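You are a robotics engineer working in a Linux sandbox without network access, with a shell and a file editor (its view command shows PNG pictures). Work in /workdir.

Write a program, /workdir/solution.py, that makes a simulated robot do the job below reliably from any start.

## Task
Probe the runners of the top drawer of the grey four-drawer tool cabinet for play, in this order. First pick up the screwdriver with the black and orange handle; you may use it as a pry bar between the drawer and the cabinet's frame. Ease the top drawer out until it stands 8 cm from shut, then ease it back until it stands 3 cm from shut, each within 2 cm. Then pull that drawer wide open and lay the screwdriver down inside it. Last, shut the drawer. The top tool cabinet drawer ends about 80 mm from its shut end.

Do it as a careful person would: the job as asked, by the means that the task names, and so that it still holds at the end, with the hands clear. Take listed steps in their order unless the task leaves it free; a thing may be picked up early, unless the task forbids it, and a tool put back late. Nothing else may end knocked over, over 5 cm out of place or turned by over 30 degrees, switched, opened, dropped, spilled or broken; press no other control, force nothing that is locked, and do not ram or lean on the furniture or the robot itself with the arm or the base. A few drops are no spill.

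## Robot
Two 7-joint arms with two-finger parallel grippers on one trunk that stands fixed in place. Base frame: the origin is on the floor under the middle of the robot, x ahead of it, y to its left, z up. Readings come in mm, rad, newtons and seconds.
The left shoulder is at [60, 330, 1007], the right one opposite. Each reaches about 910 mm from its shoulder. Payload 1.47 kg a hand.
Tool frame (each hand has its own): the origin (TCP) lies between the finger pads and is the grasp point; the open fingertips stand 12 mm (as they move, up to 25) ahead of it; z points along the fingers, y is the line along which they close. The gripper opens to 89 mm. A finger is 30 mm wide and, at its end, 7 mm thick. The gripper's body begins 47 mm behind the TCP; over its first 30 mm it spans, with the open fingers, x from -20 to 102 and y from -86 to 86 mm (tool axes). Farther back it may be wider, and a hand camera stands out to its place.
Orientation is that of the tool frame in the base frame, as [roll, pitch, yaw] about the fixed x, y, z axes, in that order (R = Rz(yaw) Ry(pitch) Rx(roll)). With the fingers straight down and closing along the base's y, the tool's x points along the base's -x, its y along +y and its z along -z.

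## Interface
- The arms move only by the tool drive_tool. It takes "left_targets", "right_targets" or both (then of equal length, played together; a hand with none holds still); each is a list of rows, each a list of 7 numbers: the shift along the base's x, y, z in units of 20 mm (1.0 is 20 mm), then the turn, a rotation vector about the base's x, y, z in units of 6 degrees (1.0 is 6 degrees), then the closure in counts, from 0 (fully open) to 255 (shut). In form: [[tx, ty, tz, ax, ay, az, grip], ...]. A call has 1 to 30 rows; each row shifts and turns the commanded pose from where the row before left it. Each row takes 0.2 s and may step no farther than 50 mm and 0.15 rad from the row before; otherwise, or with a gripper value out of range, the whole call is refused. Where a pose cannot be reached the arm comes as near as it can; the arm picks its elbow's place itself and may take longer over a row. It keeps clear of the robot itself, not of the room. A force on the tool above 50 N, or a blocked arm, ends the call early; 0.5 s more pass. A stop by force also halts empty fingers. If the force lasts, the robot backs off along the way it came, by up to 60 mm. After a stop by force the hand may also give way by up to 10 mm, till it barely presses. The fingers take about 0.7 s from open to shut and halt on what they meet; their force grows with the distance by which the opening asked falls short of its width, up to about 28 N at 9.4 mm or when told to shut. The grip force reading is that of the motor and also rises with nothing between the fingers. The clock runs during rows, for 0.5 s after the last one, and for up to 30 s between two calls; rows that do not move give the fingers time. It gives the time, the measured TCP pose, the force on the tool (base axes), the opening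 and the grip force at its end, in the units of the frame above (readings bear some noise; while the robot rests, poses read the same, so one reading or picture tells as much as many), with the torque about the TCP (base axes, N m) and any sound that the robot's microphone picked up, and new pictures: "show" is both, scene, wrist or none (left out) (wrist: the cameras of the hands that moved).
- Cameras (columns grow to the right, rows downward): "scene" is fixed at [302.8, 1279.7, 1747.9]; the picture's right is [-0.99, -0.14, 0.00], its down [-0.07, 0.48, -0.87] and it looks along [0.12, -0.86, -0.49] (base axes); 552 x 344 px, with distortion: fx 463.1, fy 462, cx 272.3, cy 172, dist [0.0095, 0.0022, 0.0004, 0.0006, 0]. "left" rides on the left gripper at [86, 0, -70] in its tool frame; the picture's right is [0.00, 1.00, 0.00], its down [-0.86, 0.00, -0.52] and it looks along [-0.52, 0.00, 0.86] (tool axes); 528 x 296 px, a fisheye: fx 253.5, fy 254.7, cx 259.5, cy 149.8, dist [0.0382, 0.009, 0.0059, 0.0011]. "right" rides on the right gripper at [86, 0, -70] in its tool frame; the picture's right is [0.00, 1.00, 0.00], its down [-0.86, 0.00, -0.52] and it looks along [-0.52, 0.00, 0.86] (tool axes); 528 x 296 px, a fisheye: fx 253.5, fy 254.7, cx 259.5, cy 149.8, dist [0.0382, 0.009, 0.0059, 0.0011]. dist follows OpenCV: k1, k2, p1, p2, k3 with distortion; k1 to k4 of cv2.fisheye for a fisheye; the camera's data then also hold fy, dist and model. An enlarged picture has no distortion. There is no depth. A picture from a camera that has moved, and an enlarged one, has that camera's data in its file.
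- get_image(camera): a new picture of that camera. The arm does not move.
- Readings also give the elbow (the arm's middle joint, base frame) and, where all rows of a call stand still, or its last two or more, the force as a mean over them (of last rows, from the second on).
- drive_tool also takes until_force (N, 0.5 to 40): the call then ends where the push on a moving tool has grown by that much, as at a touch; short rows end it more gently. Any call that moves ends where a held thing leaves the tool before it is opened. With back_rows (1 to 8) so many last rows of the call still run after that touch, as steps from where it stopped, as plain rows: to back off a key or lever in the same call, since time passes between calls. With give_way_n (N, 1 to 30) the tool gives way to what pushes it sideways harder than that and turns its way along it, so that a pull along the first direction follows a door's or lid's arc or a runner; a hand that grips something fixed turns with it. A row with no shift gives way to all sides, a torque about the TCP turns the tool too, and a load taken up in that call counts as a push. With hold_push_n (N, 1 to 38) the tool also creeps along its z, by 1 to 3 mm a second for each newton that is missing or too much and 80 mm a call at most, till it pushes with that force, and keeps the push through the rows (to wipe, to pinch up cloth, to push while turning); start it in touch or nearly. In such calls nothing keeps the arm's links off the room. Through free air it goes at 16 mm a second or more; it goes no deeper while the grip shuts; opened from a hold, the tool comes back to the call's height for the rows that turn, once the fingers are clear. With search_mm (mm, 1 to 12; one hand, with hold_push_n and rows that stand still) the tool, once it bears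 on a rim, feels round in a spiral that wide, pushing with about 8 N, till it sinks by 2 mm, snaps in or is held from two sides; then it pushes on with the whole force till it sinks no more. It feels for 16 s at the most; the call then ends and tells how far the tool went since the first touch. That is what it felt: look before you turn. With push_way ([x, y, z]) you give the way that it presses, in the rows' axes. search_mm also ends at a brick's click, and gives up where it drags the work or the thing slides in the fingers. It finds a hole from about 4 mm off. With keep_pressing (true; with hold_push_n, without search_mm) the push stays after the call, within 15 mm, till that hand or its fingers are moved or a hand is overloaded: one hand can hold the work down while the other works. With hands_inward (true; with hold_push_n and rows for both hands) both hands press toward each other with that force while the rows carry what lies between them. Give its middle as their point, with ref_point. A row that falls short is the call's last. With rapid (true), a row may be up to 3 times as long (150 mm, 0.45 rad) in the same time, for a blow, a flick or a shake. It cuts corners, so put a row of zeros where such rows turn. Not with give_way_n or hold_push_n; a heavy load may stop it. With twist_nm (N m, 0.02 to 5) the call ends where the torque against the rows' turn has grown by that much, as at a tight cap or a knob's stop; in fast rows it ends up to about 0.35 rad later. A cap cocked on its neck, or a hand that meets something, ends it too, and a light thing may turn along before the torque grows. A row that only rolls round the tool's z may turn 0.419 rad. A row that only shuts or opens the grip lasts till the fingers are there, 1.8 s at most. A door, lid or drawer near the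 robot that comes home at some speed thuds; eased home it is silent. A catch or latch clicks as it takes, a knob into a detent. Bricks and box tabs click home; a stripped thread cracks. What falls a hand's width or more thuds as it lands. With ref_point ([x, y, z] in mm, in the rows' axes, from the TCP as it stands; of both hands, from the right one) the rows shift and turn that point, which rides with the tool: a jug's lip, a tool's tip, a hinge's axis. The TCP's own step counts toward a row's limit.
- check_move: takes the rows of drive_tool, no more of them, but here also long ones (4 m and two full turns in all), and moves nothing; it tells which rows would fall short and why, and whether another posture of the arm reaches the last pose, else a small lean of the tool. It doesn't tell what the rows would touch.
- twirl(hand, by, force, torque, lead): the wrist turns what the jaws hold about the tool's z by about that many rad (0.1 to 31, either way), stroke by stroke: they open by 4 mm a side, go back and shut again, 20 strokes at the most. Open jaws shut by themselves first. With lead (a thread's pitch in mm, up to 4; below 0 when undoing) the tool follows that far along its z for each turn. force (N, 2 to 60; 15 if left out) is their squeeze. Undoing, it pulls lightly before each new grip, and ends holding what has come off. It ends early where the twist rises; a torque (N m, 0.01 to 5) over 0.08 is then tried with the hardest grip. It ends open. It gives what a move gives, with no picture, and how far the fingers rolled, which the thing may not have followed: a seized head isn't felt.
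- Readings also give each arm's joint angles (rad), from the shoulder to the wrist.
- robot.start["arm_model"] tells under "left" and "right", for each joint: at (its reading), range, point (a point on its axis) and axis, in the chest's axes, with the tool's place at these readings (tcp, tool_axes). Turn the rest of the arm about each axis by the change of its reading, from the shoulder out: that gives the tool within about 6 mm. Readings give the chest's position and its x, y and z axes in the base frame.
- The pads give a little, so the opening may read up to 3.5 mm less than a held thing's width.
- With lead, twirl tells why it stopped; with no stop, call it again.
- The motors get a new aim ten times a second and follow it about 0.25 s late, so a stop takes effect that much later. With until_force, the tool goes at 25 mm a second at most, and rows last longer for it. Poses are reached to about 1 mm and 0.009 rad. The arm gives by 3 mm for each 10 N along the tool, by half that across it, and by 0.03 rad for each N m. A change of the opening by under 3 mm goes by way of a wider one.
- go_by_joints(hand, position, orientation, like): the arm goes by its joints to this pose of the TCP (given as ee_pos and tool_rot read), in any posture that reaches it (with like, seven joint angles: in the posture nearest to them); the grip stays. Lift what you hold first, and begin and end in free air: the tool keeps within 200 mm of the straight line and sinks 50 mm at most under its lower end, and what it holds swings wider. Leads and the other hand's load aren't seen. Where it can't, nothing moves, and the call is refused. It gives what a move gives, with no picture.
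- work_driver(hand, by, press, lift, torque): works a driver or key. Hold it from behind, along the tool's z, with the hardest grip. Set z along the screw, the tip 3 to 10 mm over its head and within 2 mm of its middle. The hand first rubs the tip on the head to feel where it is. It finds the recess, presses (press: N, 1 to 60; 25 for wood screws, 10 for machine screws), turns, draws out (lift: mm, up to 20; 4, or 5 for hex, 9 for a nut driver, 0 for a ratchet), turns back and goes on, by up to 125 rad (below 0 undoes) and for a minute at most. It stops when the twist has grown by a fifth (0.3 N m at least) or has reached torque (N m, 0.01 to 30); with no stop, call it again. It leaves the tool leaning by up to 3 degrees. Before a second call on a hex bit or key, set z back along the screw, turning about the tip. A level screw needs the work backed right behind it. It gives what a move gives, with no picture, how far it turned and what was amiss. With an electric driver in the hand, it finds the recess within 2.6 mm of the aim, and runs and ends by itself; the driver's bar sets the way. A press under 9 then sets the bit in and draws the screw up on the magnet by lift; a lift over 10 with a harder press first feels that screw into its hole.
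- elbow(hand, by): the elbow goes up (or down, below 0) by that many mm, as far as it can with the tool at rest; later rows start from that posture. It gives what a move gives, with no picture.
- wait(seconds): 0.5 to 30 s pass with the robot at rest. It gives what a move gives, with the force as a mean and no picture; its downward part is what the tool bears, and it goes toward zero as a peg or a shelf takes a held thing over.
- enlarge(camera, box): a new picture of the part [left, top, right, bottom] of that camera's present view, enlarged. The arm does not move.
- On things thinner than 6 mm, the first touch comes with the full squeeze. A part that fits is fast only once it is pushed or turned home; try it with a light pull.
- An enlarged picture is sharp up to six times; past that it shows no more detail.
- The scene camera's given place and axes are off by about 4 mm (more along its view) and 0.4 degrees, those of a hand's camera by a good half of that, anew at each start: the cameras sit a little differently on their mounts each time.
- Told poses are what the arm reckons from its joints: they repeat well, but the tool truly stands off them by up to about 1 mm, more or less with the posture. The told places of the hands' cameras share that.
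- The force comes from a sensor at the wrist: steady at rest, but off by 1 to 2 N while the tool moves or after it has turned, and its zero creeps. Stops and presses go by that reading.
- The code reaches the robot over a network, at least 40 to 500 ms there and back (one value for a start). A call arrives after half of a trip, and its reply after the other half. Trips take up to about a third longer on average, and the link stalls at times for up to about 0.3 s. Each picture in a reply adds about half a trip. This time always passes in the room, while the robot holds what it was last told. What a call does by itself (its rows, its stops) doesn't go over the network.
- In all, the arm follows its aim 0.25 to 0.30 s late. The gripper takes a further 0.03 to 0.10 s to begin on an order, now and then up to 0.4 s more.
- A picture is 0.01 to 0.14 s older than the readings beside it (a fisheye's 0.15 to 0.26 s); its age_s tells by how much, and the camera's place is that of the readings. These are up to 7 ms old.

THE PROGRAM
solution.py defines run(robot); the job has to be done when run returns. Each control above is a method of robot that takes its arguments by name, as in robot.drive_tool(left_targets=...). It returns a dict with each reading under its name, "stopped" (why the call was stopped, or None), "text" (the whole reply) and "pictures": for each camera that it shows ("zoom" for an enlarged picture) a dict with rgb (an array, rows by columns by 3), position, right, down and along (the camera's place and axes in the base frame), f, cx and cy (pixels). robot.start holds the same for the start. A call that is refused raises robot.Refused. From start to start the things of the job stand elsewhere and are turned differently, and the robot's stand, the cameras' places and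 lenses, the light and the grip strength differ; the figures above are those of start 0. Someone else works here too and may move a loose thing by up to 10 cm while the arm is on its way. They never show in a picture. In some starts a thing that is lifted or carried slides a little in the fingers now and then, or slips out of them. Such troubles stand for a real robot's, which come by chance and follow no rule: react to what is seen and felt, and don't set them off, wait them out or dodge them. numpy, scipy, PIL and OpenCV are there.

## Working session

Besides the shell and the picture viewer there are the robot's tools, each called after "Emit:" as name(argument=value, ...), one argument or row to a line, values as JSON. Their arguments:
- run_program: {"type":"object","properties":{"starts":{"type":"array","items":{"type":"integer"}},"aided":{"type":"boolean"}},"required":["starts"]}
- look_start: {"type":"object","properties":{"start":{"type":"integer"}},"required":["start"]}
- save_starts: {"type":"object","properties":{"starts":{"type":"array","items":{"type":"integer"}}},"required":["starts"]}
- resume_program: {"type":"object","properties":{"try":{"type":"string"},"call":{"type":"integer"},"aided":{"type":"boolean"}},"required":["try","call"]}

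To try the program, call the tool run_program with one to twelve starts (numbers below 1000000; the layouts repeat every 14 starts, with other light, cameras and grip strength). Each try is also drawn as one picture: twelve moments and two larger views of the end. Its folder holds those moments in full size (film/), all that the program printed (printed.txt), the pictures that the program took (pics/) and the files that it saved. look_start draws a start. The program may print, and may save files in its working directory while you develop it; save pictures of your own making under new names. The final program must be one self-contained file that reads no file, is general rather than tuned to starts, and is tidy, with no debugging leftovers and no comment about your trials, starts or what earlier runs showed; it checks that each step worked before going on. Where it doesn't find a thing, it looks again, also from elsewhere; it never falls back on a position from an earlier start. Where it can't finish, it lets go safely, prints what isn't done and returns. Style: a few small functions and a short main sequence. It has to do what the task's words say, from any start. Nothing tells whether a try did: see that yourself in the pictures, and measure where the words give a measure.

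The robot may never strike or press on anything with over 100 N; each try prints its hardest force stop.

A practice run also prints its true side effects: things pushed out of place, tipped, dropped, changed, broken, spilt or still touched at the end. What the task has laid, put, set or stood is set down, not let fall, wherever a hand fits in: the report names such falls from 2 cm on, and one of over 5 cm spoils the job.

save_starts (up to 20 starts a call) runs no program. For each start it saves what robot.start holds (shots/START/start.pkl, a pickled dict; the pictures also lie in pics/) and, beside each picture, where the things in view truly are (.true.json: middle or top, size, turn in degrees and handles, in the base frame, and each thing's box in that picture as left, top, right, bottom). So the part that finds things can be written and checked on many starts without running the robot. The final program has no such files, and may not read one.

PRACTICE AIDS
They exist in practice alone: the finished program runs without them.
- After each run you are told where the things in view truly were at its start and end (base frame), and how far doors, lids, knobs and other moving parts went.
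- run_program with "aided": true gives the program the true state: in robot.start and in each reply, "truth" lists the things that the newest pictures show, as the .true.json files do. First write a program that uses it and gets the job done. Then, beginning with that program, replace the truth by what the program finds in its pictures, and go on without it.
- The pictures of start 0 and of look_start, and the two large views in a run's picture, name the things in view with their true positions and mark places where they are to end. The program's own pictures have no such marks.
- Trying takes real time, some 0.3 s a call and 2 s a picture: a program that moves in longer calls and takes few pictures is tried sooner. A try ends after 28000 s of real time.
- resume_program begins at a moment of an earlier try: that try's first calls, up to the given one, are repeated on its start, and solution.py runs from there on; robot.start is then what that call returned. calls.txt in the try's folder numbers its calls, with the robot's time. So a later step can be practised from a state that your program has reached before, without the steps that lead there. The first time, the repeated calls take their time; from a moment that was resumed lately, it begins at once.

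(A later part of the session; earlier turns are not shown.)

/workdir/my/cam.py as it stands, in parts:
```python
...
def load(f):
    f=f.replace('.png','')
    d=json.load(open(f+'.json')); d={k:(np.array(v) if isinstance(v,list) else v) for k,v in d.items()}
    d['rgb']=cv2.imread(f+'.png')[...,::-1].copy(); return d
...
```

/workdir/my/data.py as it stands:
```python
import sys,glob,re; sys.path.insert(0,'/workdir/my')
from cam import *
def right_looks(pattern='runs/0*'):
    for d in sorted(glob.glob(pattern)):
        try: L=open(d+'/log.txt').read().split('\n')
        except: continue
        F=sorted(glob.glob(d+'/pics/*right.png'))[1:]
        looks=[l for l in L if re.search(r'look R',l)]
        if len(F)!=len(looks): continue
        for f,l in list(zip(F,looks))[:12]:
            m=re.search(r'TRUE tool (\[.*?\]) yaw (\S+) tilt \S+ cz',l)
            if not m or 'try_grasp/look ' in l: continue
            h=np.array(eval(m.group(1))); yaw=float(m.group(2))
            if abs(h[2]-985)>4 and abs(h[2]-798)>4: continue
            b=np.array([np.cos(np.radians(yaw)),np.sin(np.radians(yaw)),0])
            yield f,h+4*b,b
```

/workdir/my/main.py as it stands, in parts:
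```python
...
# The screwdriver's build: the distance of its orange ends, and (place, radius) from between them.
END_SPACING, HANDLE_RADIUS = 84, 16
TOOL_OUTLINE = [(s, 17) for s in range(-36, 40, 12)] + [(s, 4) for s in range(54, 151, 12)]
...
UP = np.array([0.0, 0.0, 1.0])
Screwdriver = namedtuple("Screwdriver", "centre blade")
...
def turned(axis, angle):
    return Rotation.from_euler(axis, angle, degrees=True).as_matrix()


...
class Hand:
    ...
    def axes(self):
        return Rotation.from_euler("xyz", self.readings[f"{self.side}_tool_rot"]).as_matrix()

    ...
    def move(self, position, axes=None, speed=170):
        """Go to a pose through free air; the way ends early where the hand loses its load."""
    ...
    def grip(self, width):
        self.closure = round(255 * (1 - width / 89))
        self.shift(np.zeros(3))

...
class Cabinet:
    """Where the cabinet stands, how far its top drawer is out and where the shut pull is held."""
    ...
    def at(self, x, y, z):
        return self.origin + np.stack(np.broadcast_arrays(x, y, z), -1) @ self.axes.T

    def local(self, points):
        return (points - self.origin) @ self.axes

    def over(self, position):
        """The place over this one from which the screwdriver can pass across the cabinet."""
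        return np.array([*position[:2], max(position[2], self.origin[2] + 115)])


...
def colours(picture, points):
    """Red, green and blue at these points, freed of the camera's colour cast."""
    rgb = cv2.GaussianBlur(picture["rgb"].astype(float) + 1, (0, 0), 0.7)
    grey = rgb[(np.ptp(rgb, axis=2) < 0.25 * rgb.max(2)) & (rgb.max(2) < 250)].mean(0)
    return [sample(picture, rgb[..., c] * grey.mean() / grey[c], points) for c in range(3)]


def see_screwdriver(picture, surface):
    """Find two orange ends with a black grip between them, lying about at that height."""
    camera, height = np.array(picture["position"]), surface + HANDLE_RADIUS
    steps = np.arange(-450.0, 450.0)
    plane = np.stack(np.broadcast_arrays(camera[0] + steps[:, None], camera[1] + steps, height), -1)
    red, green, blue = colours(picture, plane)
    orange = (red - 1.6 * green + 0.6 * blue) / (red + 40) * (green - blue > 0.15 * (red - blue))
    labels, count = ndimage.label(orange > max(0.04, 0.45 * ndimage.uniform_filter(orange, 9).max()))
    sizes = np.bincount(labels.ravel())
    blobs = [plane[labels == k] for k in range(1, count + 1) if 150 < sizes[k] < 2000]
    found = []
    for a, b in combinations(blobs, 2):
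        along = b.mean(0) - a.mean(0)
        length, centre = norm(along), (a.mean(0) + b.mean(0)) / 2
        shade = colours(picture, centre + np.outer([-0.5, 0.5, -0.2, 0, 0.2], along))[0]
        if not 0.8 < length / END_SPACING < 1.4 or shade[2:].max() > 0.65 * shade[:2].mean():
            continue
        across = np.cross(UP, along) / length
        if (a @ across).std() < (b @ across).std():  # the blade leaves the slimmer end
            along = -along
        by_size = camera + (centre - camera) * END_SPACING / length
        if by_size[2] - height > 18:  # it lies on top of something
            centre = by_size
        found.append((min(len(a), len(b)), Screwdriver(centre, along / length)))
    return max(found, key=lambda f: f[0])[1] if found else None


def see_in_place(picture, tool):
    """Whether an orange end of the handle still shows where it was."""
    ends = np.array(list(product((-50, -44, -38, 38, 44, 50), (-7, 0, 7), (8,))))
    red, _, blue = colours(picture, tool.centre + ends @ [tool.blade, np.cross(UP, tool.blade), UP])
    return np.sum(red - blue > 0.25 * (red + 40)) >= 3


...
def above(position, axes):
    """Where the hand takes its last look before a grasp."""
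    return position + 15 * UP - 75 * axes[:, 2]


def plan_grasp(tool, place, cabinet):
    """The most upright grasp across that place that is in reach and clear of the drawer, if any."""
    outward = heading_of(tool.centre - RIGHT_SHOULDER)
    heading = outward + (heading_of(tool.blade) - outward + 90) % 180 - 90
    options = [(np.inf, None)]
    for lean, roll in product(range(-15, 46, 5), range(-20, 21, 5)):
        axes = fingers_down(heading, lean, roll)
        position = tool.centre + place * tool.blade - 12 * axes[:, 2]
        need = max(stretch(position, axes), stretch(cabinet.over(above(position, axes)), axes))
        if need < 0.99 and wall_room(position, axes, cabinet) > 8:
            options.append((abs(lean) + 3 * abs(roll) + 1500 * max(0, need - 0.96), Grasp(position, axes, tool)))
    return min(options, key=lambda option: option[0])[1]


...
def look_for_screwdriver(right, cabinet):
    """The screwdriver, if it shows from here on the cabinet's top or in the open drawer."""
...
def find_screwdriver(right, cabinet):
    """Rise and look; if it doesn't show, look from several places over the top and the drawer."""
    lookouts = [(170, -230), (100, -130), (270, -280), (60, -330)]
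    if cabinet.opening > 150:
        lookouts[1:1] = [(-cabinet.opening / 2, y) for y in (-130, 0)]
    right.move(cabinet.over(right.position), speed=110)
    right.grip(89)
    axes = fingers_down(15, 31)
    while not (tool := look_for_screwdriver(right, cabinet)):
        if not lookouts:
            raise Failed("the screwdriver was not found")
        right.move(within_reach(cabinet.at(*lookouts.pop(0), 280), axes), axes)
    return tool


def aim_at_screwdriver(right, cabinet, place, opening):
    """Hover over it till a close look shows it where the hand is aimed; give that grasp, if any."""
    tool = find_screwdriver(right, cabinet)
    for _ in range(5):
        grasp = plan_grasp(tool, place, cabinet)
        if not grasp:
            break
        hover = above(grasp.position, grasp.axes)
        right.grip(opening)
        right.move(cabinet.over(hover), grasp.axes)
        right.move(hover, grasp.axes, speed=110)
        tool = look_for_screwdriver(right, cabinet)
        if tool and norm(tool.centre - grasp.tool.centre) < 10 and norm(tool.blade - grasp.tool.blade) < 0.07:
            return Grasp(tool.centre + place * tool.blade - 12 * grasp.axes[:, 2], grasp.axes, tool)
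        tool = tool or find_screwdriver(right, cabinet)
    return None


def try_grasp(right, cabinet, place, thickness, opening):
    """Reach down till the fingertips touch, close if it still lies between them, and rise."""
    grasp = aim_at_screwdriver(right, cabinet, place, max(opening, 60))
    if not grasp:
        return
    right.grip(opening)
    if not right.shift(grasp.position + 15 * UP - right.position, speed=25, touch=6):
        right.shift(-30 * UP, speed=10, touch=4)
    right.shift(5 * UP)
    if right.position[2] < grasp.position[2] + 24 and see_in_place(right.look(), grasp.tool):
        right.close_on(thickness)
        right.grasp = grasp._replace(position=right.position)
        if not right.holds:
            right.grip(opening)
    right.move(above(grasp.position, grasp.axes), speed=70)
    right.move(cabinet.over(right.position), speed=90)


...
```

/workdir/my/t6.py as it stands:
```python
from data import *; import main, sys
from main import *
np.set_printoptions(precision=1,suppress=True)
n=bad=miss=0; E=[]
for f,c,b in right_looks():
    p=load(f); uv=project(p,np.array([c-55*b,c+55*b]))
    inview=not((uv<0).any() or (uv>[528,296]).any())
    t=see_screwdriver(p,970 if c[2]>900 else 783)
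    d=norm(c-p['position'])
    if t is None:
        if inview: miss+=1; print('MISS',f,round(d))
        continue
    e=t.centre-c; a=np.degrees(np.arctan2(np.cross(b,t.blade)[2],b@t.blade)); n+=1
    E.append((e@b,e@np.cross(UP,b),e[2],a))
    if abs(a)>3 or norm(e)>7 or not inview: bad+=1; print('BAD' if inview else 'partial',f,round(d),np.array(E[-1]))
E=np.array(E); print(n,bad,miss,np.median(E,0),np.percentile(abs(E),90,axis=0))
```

View /workdir/my/m.png

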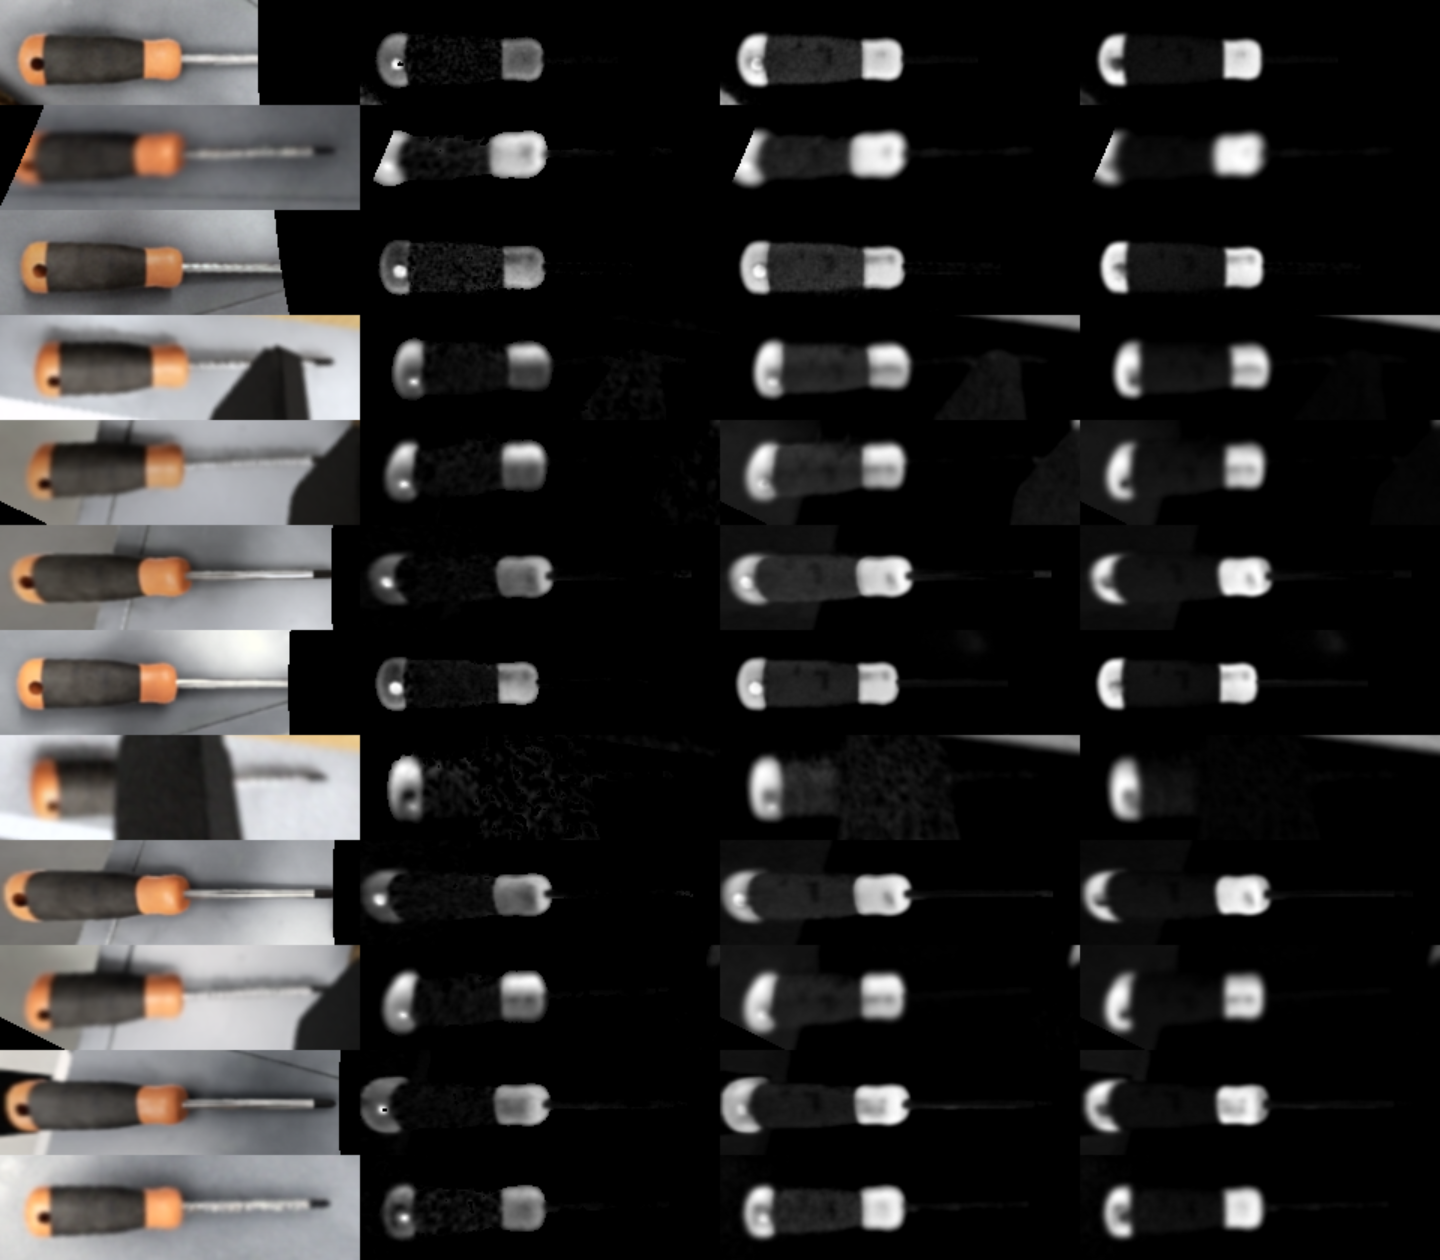

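```bash
cd /workdir && python3 - <<'E'
s=open('my/main.py').read()
a=s.index('def see_screwdriver('); b=s.index('def see_in_place(')
s=s[:a]+'''def orange_patches(picture, height):
    """The points of each orange patch that shows on the level plane at this height."""
    (x, y, _), steps = picture["position"], np.arange(-450.0, 450.0)
    plane = np.stack(np.broadcast_arrays(x + steps[:, None], y + steps, height), -1)
    red, green, blue = colours(picture, plane)
    hue = (green - blue) / np.maximum(red - blue, 1)
    orange = (red - blue) / (red + 40) * (0.15 < hue) * (hue < HUE)
    labels, count = ndimage.label(orange > max(0.2, 0.55 * ndimage.uniform_filter(orange, 9).max()))
    sizes = np.bincount(labels.ravel())
    return [plane[labels == k] for k in range(1, count + 1) if 150 < sizes[k] < 2500]


HUE = 0.52


def see_screwdriver(picture, surface):
    """Find two orange ends with a black grip between them, lying about at that height."""
    camera, height = np.array(picture["position"]), surface + HANDLE_RADIUS
    found = []
    for a, b in combinations(orange_patches(picture, height), 2):
        along = b.mean(0) - a.mean(0)
        length, centre = norm(along), (a.mean(0) + b.mean(0)) / 2
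        shade = colours(picture, centre + np.outer([-0.5, 0.5, -0.2, 0, 0.2], along))[0]
        if not 0.8 < length / END_SPACING < 1.4 or shade[2:].max() > 0.65 * shade[:2].mean():
            continue
        slimness = [(end @ along).std() / (end @ np.cross(UP, along)).std() for end in (a, b)]
        if slimness[0] > slimness[1]:  # the blade leaves the longer, slimmer end
            along = -along
        by_size = camera + (centre - camera) * END_SPACING / length
        if by_size[2] - height > 18:  # it lies on top of something
            centre = by_size
        found.append((min(len(a), len(b)), Screwdriver(centre, along / length)))
    return max(found, key=lambda f: f[0])[1] if found else None


'''+s[b:]
open('my/main.py','w').write(s)
E
cat > my/t8.py <<'E'
from data import *; from main import *
np.set_printoptions(precision=2,suppress=True)
seen=set()
for f,c,b in right_looks():
    d=f.split('/')[1]
    if d in seen: continue
    p=load(f)
    s,t=np.r_[np.arange(-55,-40.),np.arange(28,48.)],np.arange(-10,11.)
    pts=c+s[None,:,None]*b+t[:,None,None]*np.cross(UP,b)
    r,g,bl=colours(p,pts); ch=(r-bl)/(r+40); m=ch>.3
    if m.sum()<200: continue
    h=((g-bl)/np.maximum(r-bl,1))[m]
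    L=open('runs/'+d+'/log.txt').read(); o=re.search(r'see_cabinet \(array\((\[.*?\])',L)
    if not o: continue
    o=np.array(eval(o.group(1))); seen.add(d)
    pts=Cabinet(o,0).at(np.arange(150,360.,3)[:,None],np.arange(-150,-60.,3),58)
    r,g,bl=colours(p,pts); c2=(r-bl)/(r+40); m=c2>.15
    h2=((g-bl)/np.maximum(r-bl,1))[m]
    print(d,'end hue',np.percentile(h,[2,50,90,98]),'chroma',np.percentile(ch[ch>.3],[50]), 'card', (np.percentile(h2,[2,50,98]),np.percentile(c2[m],[50,98])) if m.sum()>50 else '')
E
python3 my/t8.py; python3 my/t6.py | grep -v partial | tail -40
```

```text
011_start0 end hue [0.35 0.41 0.44 0.44] chroma [0.48] card (array([0.57, 0.6 , 0.62]), array([0.37, 0.38]))
011_start1 end hue [0.34 0.44 0.5  0.54] chroma [0.47] card (array([0.64, 0.7 , 0.77]), array([0.31, 0.34]))
011_start10 end hue [0.37 0.45 0.48 0.5 ] chroma [0.44] card (array([0.61, 0.64, 0.66]), array([0.33, 0.35]))
011_start13 end hue [0.3  0.37 0.39 0.41] chroma [0.52] card (array([0.54, 0.56, 0.59]), array([0.4 , 0.41]))
011_start2 end hue [0.28 0.33 0.36 0.37] chroma [0.51] card (array([0.53, 0.56, 0.59]), array([0.39, 0.41]))
011_start3 end hue [0.32 0.43 0.49 0.5 ] chroma [0.42] card (array([0.6 , 0.63, 0.66]), array([0.36, 0.38]))
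011_start4 end hue [0.27 0.34 0.36 0.37] chroma [0.48] card (array([0.55, 0.58, 0.6 ]), array([0.39, 0.4 ]))
011_start5 end hue [0.3  0.36 0.38 0.4 ] chroma [0.5] card (array([0.57, 0.6 , 0.64]), array([0.37, 0.39]))
011_start6 end hue [0.29 0.36 0.39 0.4 ] chroma [0.49] card (array([0.58, 0.61, 0.64]), array([0.37, 0.39]))
011_start7 end hue [0.29 0.35 0.38 0.38] chroma [0.49] card (array([0.57, 0.6 , 0.63]), array([0.37, 0.39]))
011_start8 end hue [0.34 0.39 0.41 0.42] chroma [0.48] card (array([0.58, 0.61, 0.65]), array([0.37, 0.39]))
011_start9 end hue [0.28 0.34 0.38 0.41] chroma [0.5] card (array([0.54, 0.57, 0.59]), array([0.38, 0.39]))
013_start13 end hue [0.29 0.38 0.41 0.43] chroma [0.51] card (array([0.55, 0.58, 0.6 ]), array([0.39, 0.4 ]))
013_start14 end hue [0.32 0.44 0.46 0.48] chroma [0.47] card (array([0.6 , 0.63, 0.65]), array([0.34, 0.36]))
013_start17 end hue [0.26 0.32 0.44 0.45] chroma [0.46] card 
013_start19 end hue [0.34 0.4  0.44 0.45] chroma [0.48] card (array([0.64, 0.67, 0.69]), array([0.34, 0.36]))
013_start23 end hue [0.33 0.37 0.43 0.44] chroma [0.5] card (array([0.57, 0.59, 0.62]), array([0.36, 0.38]))
013_start25 end hue [0.36 0.46 0.48 0.49] chroma [0.41] card 
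013_start26 end hue [0.29 0.36 0.4  0.4 ] chroma [0.5] card (array([0.58, 0.61, 0.64]), array([0.36, 0.38]))
013_start27 end hue [0.31 0.39 0.42 0.43] chroma [0.5] card (array([0.57, 0.59, 0.62]), array([0.37, 0.39]))
013_start28 end hue [0.33 0.48 0.52 0.54] chroma [0.45] card (array([0.64, 0.68, 0.71]), array([0.32, 0.35]))
013_start3 end hue [0.28 0.32 0.48 0.49] chroma [0.48] card 
013_start41 end hue [0.34 0.43 0.46 0.47] chroma [0.48] card (array([0.6 , 0.63, 0.66]), array([0.36, 0.38]))
013_start42 end hue [0.34 0.43 0.45 0.46] chroma [0.49] card (array([0.59, 0.62, 0.65]), array([0.37, 0.39]))
015_start105 end hue [0.32 0.44 0.5  0.5 ] chroma [0.49] card 
015_start106 end hue [0.32 0.42 0.46 0.47] chroma [0.44] card (array([0.64, 0.66, 0.69]), array([0.32, 0.34]))
015_start107 end hue [0.31 0.38 0.42 0.44] chroma [0.48] card (array([0.57, 0.6 , 0.62]), array([0.35, 0.37]))
015_start108 end hue [0.37 0.45 0.52 0.55] chroma [0.44] card (array([0.59, 0.62, 0.64]), array([0.35, 0.37]))
015_start109 end hue [0.32 0.36 0.44 0.45] chroma [0.45] card (array([0.58, 0.61, 0.64]), array([0.36, 0.39]))
015_start110 end hue [0.28 0.35 0.37 0.38] chroma [0.5] card (array([0.57, 0.6 , 0.62]), array([0.37, 0.39]))
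015_start111 end hue [0.31 0.43 0.46 0.48] chroma [0.46] card (array([0.61, 0.63, 0.65]), array([0.34, 0.36]))
015_start112 end hue [0.32 0.47 0.5  0.51] chroma [0.45] card (array([0.63, 0.65, 0.67]), array([0.32, 0.34]))
015_start113 end hue [0.3  0.37 0.39 0.4 ] chroma [0.51] card (array([0.56, 0.6 , 0.63]), array([0.38, 0.4 ]))
015_start114 end hue [0.29 0.34 0.37 0.38] chroma [0.51] card (array([0.55, 0.58, 0.61]), array([0.38, 0.4 ]))
015_start115 end hue [0.27 0.34 0.49 0.5 ] chroma [0.49] card 
015_start116 end hue [0.29 0.36 0.39 0.41] chroma [0.51] card (array([0.57, 0.6 , 0.63]), array([0.37, 0.39]))
016_start117 end hue [0.3  0.36 0.38 0.4 ] chroma [0.5] card (array([0.56, 0.59, 0.62]), array([0.37, 0.39]))
016_start118 end hue [0.19 0.39 0.42 0.43] chroma [0.47] card (array([0.61, 0.64, 0.66]), array([0.33, 0.36]))
016_start119 end hue [0.29 0.39 0.46 0.47] chroma [0.44] card 
016_start120 end hue [0.35 0.43 0.48 0.51] chroma [0.45] card (array([0.59, 0.63, 0.7 ]), array([0.34, 0.37]))
016_start121 end hue [0.33 0.38 0.43 0.46] chroma [0.49] card (array([0.6 , 0.63, 0.66]), array([0.35, 0.37]))
016_start122 end hue [0.34 0.42 0.48 0.52] chroma [0.47] card (array([0.59, 0.62, 0.64]), array([0.37, 0.39]))
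016_start123 end hue [0.33 0.39 0.44 0.45] chroma [0.43] card (array([0.59, 0.62, 0.64]), array([0.34, 0.36]))
016_start124 end hue [0.28 0.34 0.36 0.37] chroma [0.51] card (array([0.56, 0.59, 0.61]), array([0.38, 0.4 ]))
016_start125 end hue [0.35 0.44 0.47 0.49] chroma [0.46] card (array([0.6 , 0.62, 0.64]), array([0.33, 0.36]))
016_start126 end hue [0.3  0.37 0.4  0.42] chroma [0.5] card (array([0.54, 0.57, 0.59]), array([0.38, 0.4 ]))
016_start127 end hue [0.3  0.36 0.4  0.41] chroma [0.49] card (array([0.56, 0.59, 0.62]), array([0.37, 0.39]))
016_start128 end hue [0.32 0.41 0.45 0.47] chroma [0.47] card (array([0.6 , 0.63, 0.65]), array([0.33, 0.35]))
BAD runs/011_start1/pics/018_right.png 193 [-5.5  4.5  1.  -0.2]
BAD runs/011_start13/pics/014_right.png 367 [-6.9 -0.6  1.  -2. ]
BAD runs/011_start13/pics/030_right.png 401 [-7.2 -0.3  1.  -3.1]
BAD runs/011_start2/pics/017_right.png 193 [-5.6  5.3  1.  -0.3]
BAD runs/011_start7/pics/014_right.png 372 [-7.2  3.4  1.  -2.7]
BAD runs/011_start7/pics/018_right.png 187 [-7.   1.6  1.  -1.4]
BAD runs/013_start28/pics/016_right.png 371 [-7.5  3.2  1.  -1.5]
BAD runs/013_start28/pics/030_right.png 205 [-7.7  4.8  1.  -2.1]
BAD runs/013_start28/pics/034_right.png 190 [-6.3  3.2  1.  -0.3]
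BAD runs/013_start28/pics/043_right.png 190 [-6.   3.7  1.  -0.5]
BAD runs/013_start28/pics/047_right.png 191 [-6.1  4.1  1.  -1.4]
BAD runs/015_start112/pics/016_right.png 377 [-8.2  0.   1.  -1.4]
BAD runs/015_start112/pics/022_right.png 194 [-7.2  1.2  1.  -1.3]
MISS runs/015_start115/pics/019_right.png 398
BAD runs/016_start118/pics/022_right.png 193 [-7.3  1.2  1.  -1.2]
BAD runs/016_start118/pics/027_right.png 225 [ 8.3  1.4 20.4 -0.6]
BAD runs/016_start119/pics/018_right.png 378 [-2.7  0.1  1.  -3.3]
BAD runs/016_start119/pics/022_right.png 193 [-8.2  0.6  1.  -1.5]
BAD runs/016_start119/pics/027_right.png 225 [-9.4  1.   1.  -1.3]
BAD runs/016_start123/pics/022_right.png 194 [-7.2  1.   1.   0.1]
BAD runs/016_start123/pics/027_right.png 223 [ 6.4  1.1 20.8 -0.3]
185 37 1 [-2.4  0.1  1.  -0.6] [6.7 3.8 1.  2. ]
```

```bash
cd /workdir && cat > my/t9.py <<'E'
from data import *; from main import *
import matplotlib; matplotlib.use('Agg'); import matplotlib.pyplot as P
R=[];H1=[];H2=[]
for f,c,b in right_looks():
    p=load(f); n=np.cross(UP,b)
    pat=orange_patches(p,c[2]+1)
    A=[q for q in pat if norm(q.mean(0)-(c-46*b))<20]; B=[q for q in pat if norm(q.mean(0)-(c+40*b))<20]
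    if len(A)==1 and len(B)==1:
        v=c-p['position']; a,bb=A[0],B[0]
        R.append((v@b/-v[2],v@n/-v[2],(a.mean(0)-c)@b,(bb.mean(0)-c)@b,(a.mean(0)-c)@n,(bb.mean(0)-c)@n,(a@b).std()/(a@n).std(),(bb@b).std()/(bb@n).std(),len(a),len(bb)))
    s,t=np.r_[np.arange(-55,-40.,3),np.arange(28,48.,3)],np.arange(-10,11.,3)
    r,g,bl=colours(p,c+s[None,:,None]*b+t[:,None,None]*n); m=(r-bl)/(r+40)>.3
    H1.append(np.c_[r[m],((g-bl)/np.maximum(r-bl,1))[m]])
    L=open('runs/'+f.split('/')[1]+'/log.txt').read(); o=re.search(r'see_cabinet \(array\((\[.*?\])',L)
    if o:
        r,g,bl=colours(p,Cabinet(np.array(eval(o.group(1))),0).at(np.arange(110,400.,8)[:,None],np.arange(-200,-60.,8),58)); m=(r-bl)/(r+40)>.28
        H2.append(np.c_[r[m],((g-bl)/np.maximum(r-bl,1))[m]])
R=np.array(R);H1=np.vstack(H1);H2=np.vstack(H2)
fig,ax=P.subplots(2,3,figsize=(15,9)); ax=ax.ravel()
ax[0].plot(R[:,0],R[:,3]-R[:,2],'.'); ax[0].set_title('length vs tan along')
ax[1].plot(R[:,0],(R[:,3]+R[:,2])/2,'.'); ax[1].set_title('centre along')
ax[2].plot(R[:,1],R[:,4],'.',R[:,1],R[:,5],'.'); ax[2].set_title('across vs tan across')
ax[3].plot(R[:,0],R[:,6],'.',R[:,0],R[:,7],'.'); ax[3].set_title('slimness')
ax[4].plot(R[:,0],R[:,8],'.',R[:,0],R[:,9],'.'); ax[4].set_title('area')
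ax[5].plot(*H2.T,',',*H1.T,','); ax[5].set_title('hue vs red')
P.tight_layout(); P.savefig('my/m.png',dpi=80)
E
python3 my/t9.py
```

```text
Traceback (most recent call last):
  File "/workdir/my/t9.py", line 2, in <module>
    import matplotlib; matplotlib.use('Agg'); import matplotlib.pyplot as P
    ^^^^^^^^^^^^^^^^^
ModuleNotFoundError: No module named 'matplotlib'
```

View /workdir/my/m.png

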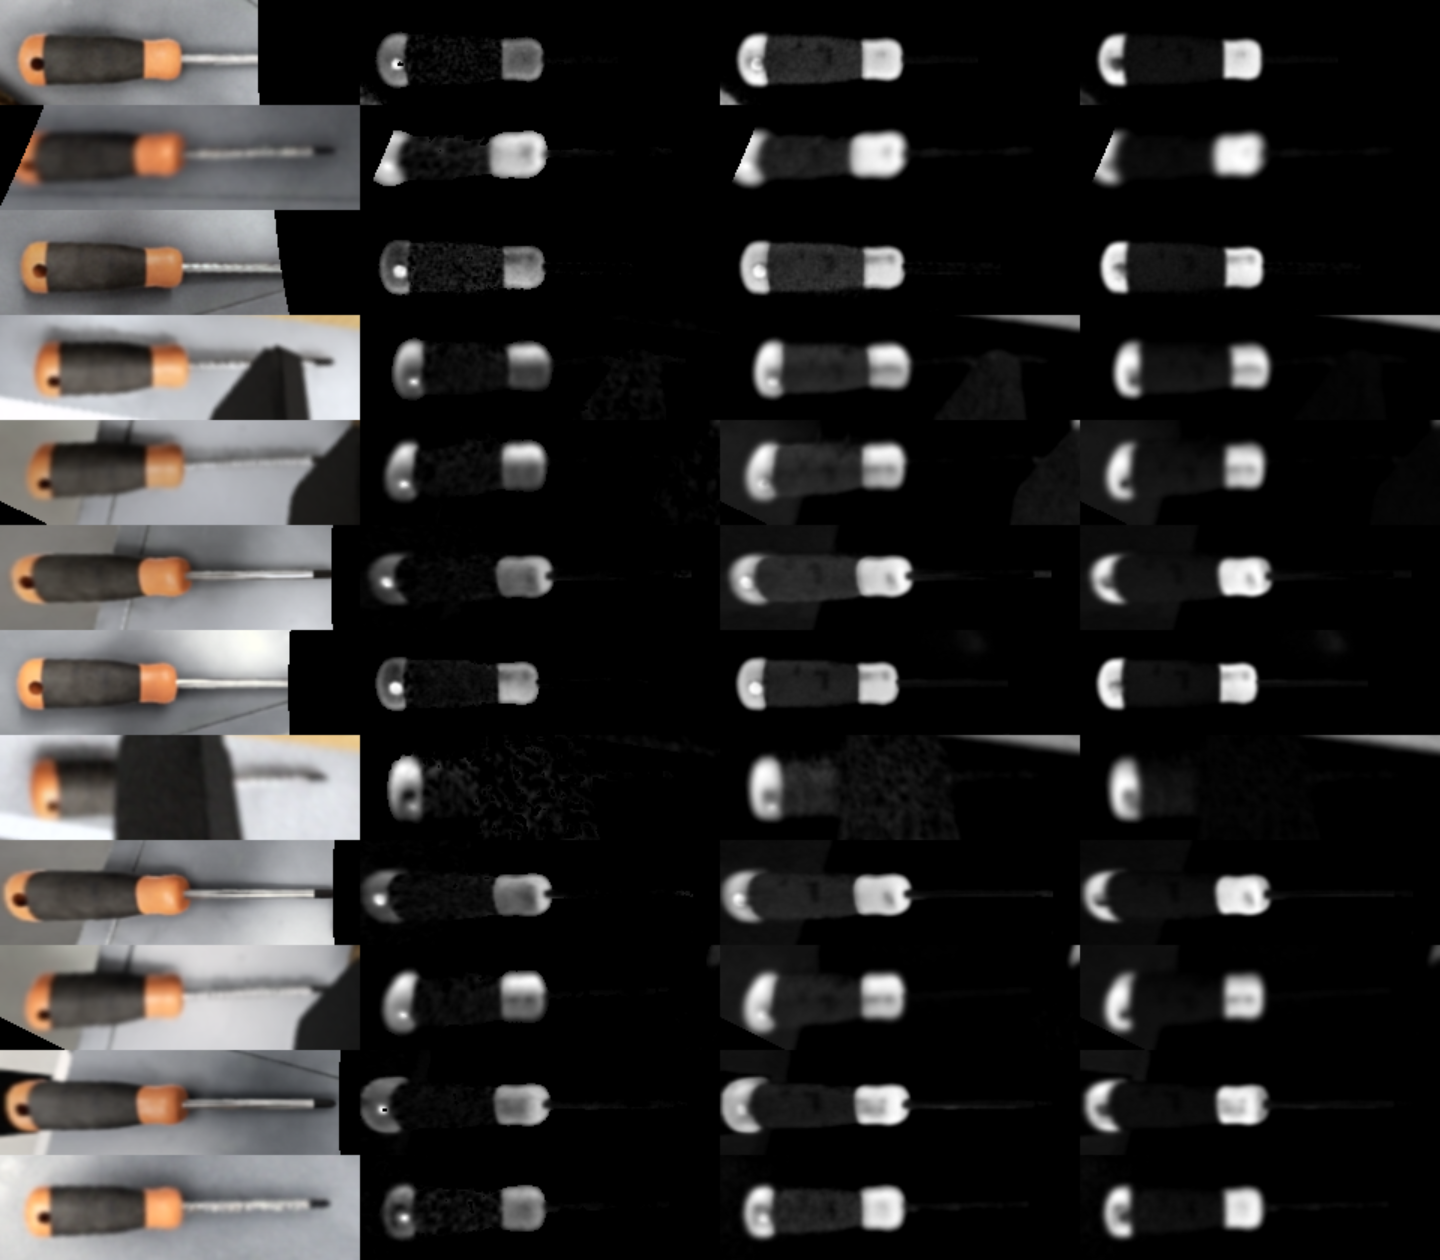

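```bash
cd /workdir && python3 - <<'E'
s=open('my/t9.py').read()
s=s.replace("import matplotlib; matplotlib.use('Agg'); import matplotlib.pyplot as P\n","")
s=s[:s.index('fig,ax')]+'''
def plot(title,*S,r=2):
    im=np.full((340,420,3),255,np.uint8); X=np.concatenate([s[0] for s in S]);Y=np.concatenate([s[1] for s in S])
    x0,x1,y0,y1=X.min(),X.max(),Y.min(),Y.max()
    for (x,y),c in zip(S,((255,0,0),(0,0,255))):
        for u,v in zip(x,y): cv2.circle(im,(int(50+350*(u-x0)/(x1-x0)),int(310-280*(v-y0)/(y1-y0))),r,c,-1)
    for k in range(5):
        cv2.putText(im,f'{x0+(x1-x0)*k/4:.3g}',(35+k*85,332),0,.4,(0,0,0)); cv2.putText(im,f'{y0+(y1-y0)*k/4:.3g}',(2,312-k*70),0,.4,(0,0,0))
    cv2.putText(im,title,(60,15),0,.5,(0,0,0)); return im
I=[plot('length vs tan along',(R[:,0],R[:,3]-R[:,2])),plot('centre along',(R[:,0],(R[:,3]+R[:,2])/2)),plot('across vs tan across',(R[:,1],R[:,4]),(R[:,1],R[:,5])),
plot('slimness',(R[:,0],R[:,6]),(R[:,0],R[:,7])),plot('area',(R[:,0],R[:,8]),(R[:,0],R[:,9])),plot('hue vs red',H2.T,H1.T,r=0)]
cv2.imwrite('my/m.png',np.vstack([np.hstack(I[:3]),np.hstack(I[3:])]))
print(np.sort(R[:,7]/R[:,6])[:8],np.sort(R[:,9]/R[:,8])[:8])
'''
open('my/t9.py','w').write(s)
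E
python3 my/t9.py
```

```text
[0.3227602  0.43325468 0.46398465 0.52787866 0.55044602 0.55590823
 0.55786155 0.60361028] [0.16009852 0.21880492 0.22898799 0.3438914  0.37060041 0.37931034
 0.38       0.39344262]
```

View /workdir/my/m.png

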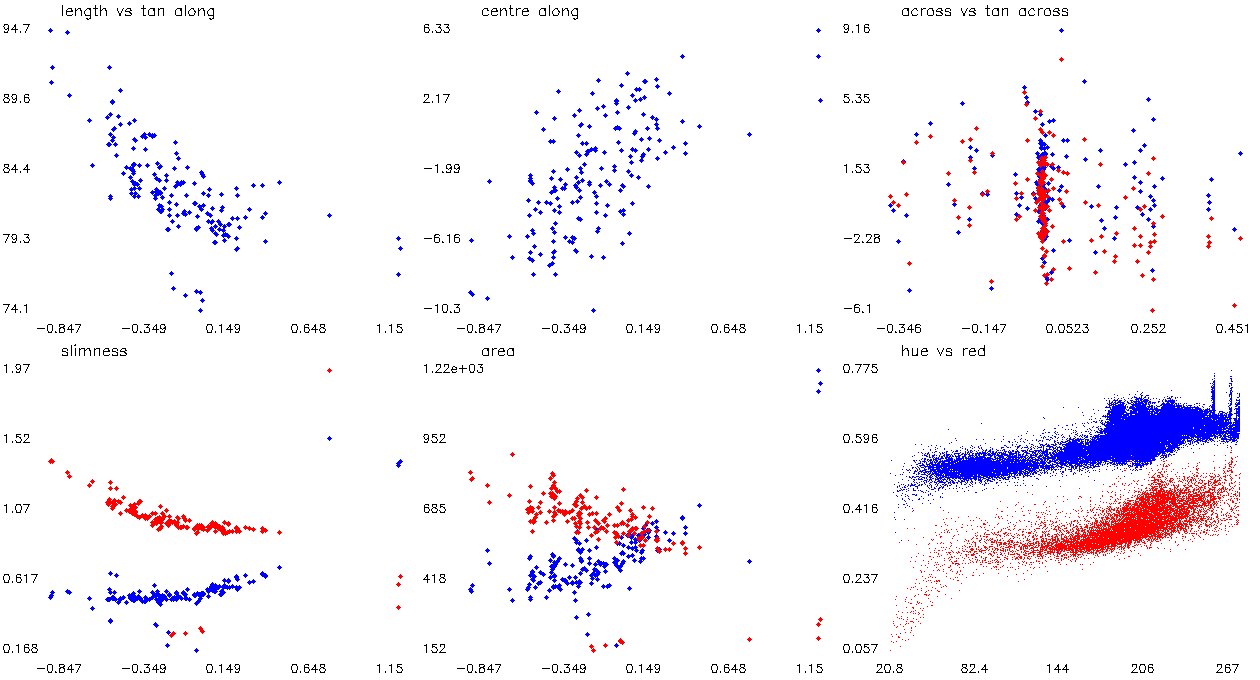

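```bash
cd /workdir && python3 - <<'E'
s=open('my/main.py').read()
def rep(a,b):
    global s
    assert s.count(a)==1,(s.count(a),a); s=s.replace(a,b)
rep("HUE = 0.52\n\n\n","")
rep("(hue < HUE)","(hue < 0.36 + red / 1300)")
rep("END_SPACING, HANDLE_RADIUS = 84, 16","END_SPACING, HANDLE_RADIUS = 81, 16")
rep('''        if slimness[0] > slimness[1]:  # the blade leaves the longer, slimmer end
            along = -along
        by_size = camera + (centre - camera) * END_SPACING / length
''','''        blade = along / length * np.sign(slimness[1] - slimness[0])  # it leaves the slimmer end
        slant = max(0, (camera - centre) @ blade / (camera[2] - height))
        by_size = camera + (centre - camera) * (END_SPACING + 12 * slant) / length
''')
rep("Screwdriver(centre, along / length)","Screwdriver(centre, blade)")
rep("0.8 < length / END_SPACING < 1.4","0.85 < length / END_SPACING < 1.5")
rep('''    options = [(np.inf, None)]
    for lean, roll in product(range(-15, 46, 5), range(-20, 21, 5)):
''','''    rolls = range(-20, 21, 5) if cabinet.local(tool.centre)[2] < 0 else [0]
    options = [(np.inf, None)]
    for lean, roll in product(range(-15, 46, 5), rolls):
''')
rep("[(170, -230), (100, -130), (270, -280), (60, -330)]","[(170, -230), (270, -280), (100, -130), (60, -330)]")
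rep('''        hover = above(grasp.position, grasp.axes)
        right.grip(opening)
        right.move(cabinet.over(hover), grasp.axes)
        right.move(hover, grasp.axes, speed=110)
        tool = look_for_screwdriver(right, cabinet)
        if tool and norm(tool.centre - grasp.tool.centre) < 10 and norm(tool.blade - grasp.tool.blade) < 0.07:
''','''        hover = above(grasp.position, grasp.axes)
        facing_handle = grasp.axes @ turned("y", 0.16 * (tool.centre - grasp.position) @ grasp.axes[:, 0])
        right.move(cabinet.over(hover), facing_handle)
        right.move(hover, facing_handle, speed=110)
        tool = look_for_screwdriver(right, cabinet)
        if tool and norm(tool.centre - grasp.tool.centre) < 10 and norm(tool.blade - grasp.tool.blade) < 0.07:
            right.move(hover, grasp.axes)
''')
rep("def aim_at_screwdriver(right, cabinet, place, opening):","def aim_at_screwdriver(right, cabinet, place):")
rep("aim_at_screwdriver(right, cabinet, place, max(opening, 60))","aim_at_screwdriver(right, cabinet, place)")
open('my/main.py','w').write(s)
E
python3 my/t6.py | awk '{ if ($0 ~ /MISS/ || $0 !~ / 1\. /) print }' | tail -40; cat my/main.py my/debug.py > solution.py
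```

```text
MISS runs/015_start115/pics/019_right.png 398
```

Emit:
run_program(
  starts=[13,27,41,19,42,28],
  aided=true,
)

```text
start 13: the program ran to its end; ended at 198 s after 86 calls; force stops 0; side effects: none; picture: runs/017_start13/film.png
truly, at the start (base frame, mm): cross screwdriver middle [756.0, -140.0, 985.0], turned 178.0 degrees; top tool cabinet drawer middle [628.0, 150.0, 840.0], slid to 0.0 (shut 0.0, open 375.0)
truly, at the end (base frame, mm): top tool cabinet drawer middle [628.0, 150.0, 840.0], slid to 0.0 (shut 0.0, open 375.0)
truly, parts that move: top tool cabinet drawer slides from 0 (shut) to 375 (open) mm: 0 at the start, 0 to 351.2 on the way, 0 at the end; second tool cabinet drawer slides from 0 (shut) to 375 (open) mm: 0 at the start, 0 to 0 on the way, 0 at the end
The drawer stands 79 mm from shut (seen: 79 mm).
The drawer stands 31 mm from shut (seen: 30 mm).
The drawer stands 351 mm from shut (seen: 353 mm).
The screwdriver lies in the drawer.
The drawer stands 0 mm from shut (seen: 0 mm).

start 27: the program ran to its end; ended at 174 s after 86 calls; force stops 0; side effects: none; picture: runs/017_start27/film.png
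truly, at the start (base frame, mm): cross screwdriver middle [756.0, -140.0, 985.0], turned 178.0 degrees; top tool cabinet drawer middle [628.0, 150.0, 840.0], slid to 0.0 (shut 0.0, open 375.0)
truly, at the end (base frame, mm): top tool cabinet drawer middle [628.0, 150.0, 840.0], slid to 0.0 (shut 0.0, open 375.0)
truly, parts that move: top tool cabinet drawer slides from 0 (shut) to 375 (open) mm: 0 at the start, 0 to 351.9 on the way, 0 at the end; second tool cabinet drawer slides from 0 (shut) to 375 (open) mm: 0 at the start, 0 to 0 on the way, 0 at the end
The drawer stands 79 mm from shut (seen: 77 mm).
The drawer stands 32 mm from shut (seen: 29 mm).
The drawer stands 352 mm from shut (seen: 352 mm).
The screwdriver lies in the drawer.
The drawer stands 0 mm from shut (seen: 0 mm).

start 41: the program ran to its end; ended at 191 s after 94 calls; force stops 0; side effects: none; picture: runs/017_start41/film.png
truly, at the start (base frame, mm): cross screwdriver middle [756.0, -140.0, 985.0], turned 178.0 degrees; top tool cabinet drawer middle [628.0, 150.0, 840.0], slid to 0.0 (shut 0.0, open 375.0); flat carton blank middle [730.0, 158.0, 997.0], turned -91.0 degrees
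truly, at the end (base frame, mm): top tool cabinet drawer middle [628.0, 150.0, 840.0], slid to -0.0 (shut 0.0, open 375.0)
truly, parts that move: top tool cabinet drawer slides from 0 (shut) to 375 (open) mm: 0 at the start, 0 to 352.8 on the way, -0 at the end; second tool cabinet drawer slides from 0 (shut) to 375 (open) mm: 0 at the start, 0 to 0 on the way, 0 at the end
The drawer stands 78 mm from shut (seen: 76 mm).
The drawer stands 32 mm from shut (seen: 28 mm).
The drawer stands 352 mm from shut (seen: 353 mm).
The screwdriver lies in the drawer.
The drawer stands 0 mm from shut (seen: 0 mm).

start 19: the program ran to its end; ended at 179 s after 86 calls; force stops 0; side effects: none; picture: runs/017_start19/film.png
truly, at the start (base frame, mm): cross screwdriver middle [753.0, -88.0, 985.0], turned -13.0 degrees; top tool cabinet drawer middle [628.0, 200.0, 840.0], slid to 0.0 (shut 0.0, open 375.0)
truly, at the end (base frame, mm): top tool cabinet drawer middle [628.0, 200.0, 840.0], slid to -0.0 (shut 0.0, open 375.0)
truly, parts that move: top tool cabinet drawer slides from 0 (shut) to 375 (open) mm: 0 at the start, 0 to 350.2 on the way, -0 at the end; second tool cabinet drawer slides from 0 (shut) to 375 (open) mm: 0 at the start, 0 to 0 on the way, 0 at the end
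The drawer stands 79 mm from shut (seen: 76 mm).
The drawer stands 32 mm from shut (seen: 28 mm).
The drawer stands 351 mm from shut (seen: 352 mm).
The screwdriver lies in the drawer.
The drawer stands 0 mm from shut (seen: 0 mm).

start 42: the program ran to its end; ended at 193 s after 86 calls; force stops 0; side effects: none; picture: runs/017_start42/film.png
truly, at the start (base frame, mm): cross screwdriver middle [773.0, -82.0, 985.0], turned -164.0 degrees; top tool cabinet drawer middle [628.0, 200.0, 840.0], slid to 0.0 (shut 0.0, open 375.0)
truly, at the end (base frame, mm): top tool cabinet drawer middle [628.0, 200.0, 840.0], slid to -0.0 (shut 0.0, open 375.0)
truly, parts that move: top tool cabinet drawer slides from 0 (shut) to 375 (open) mm: 0 at the start, 0 to 351 on the way, -0 at the end; second tool cabinet drawer slides from 0 (shut) to 375 (open) mm: 0 at the start, 0 to 0 on the way, 0 at the end
The drawer stands 78 mm from shut (seen: 76 mm).
The drawer stands 30 mm from shut (seen: 28 mm).
The drawer stands 351 mm from shut (seen: 352 mm).
The screwdriver lies in the drawer.
The drawer stands 0 mm from shut (seen: 0 mm).

start 28: the program ran to its end; ended at 207 s after 86 calls; force stops 0; side effects: none; picture: runs/017_start28/film.png
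truly, at the start (base frame, mm): cross screwdriver middle [773.0, -82.0, 985.0], turned -164.0 degrees; top tool cabinet drawer middle [628.0, 200.0, 840.0], slid to 0.0 (shut 0.0, open 375.0)
truly, at the end (base frame, mm): top tool cabinet drawer middle [628.0, 200.0, 840.0], slid to -0.0 (shut 0.0, open 375.0)
truly, parts that move: top tool cabinet drawer slides from 0 (shut) to 375 (open) mm: 0 at the start, 0 to 351.6 on the way, -0 at the end; second tool cabinet drawer slides from 0 (shut) to 375 (open) mm: 0 at the start, 0 to 0 on the way, 0 at the end; third tool cabinet drawer slides from 0 (shut) to 375 (open) mm: 0 at the start, 0 to 0 on the way, 0 at the end
The drawer stands 78 mm from shut (seen: 76 mm).
The drawer stands 31 mm from shut (seen: 29 mm).
The drawer stands 352 mm from shut (seen: 352 mm).
The screwdriver lies in the drawer.
The drawer stands 0 mm from shut (seen: 0 mm).
```

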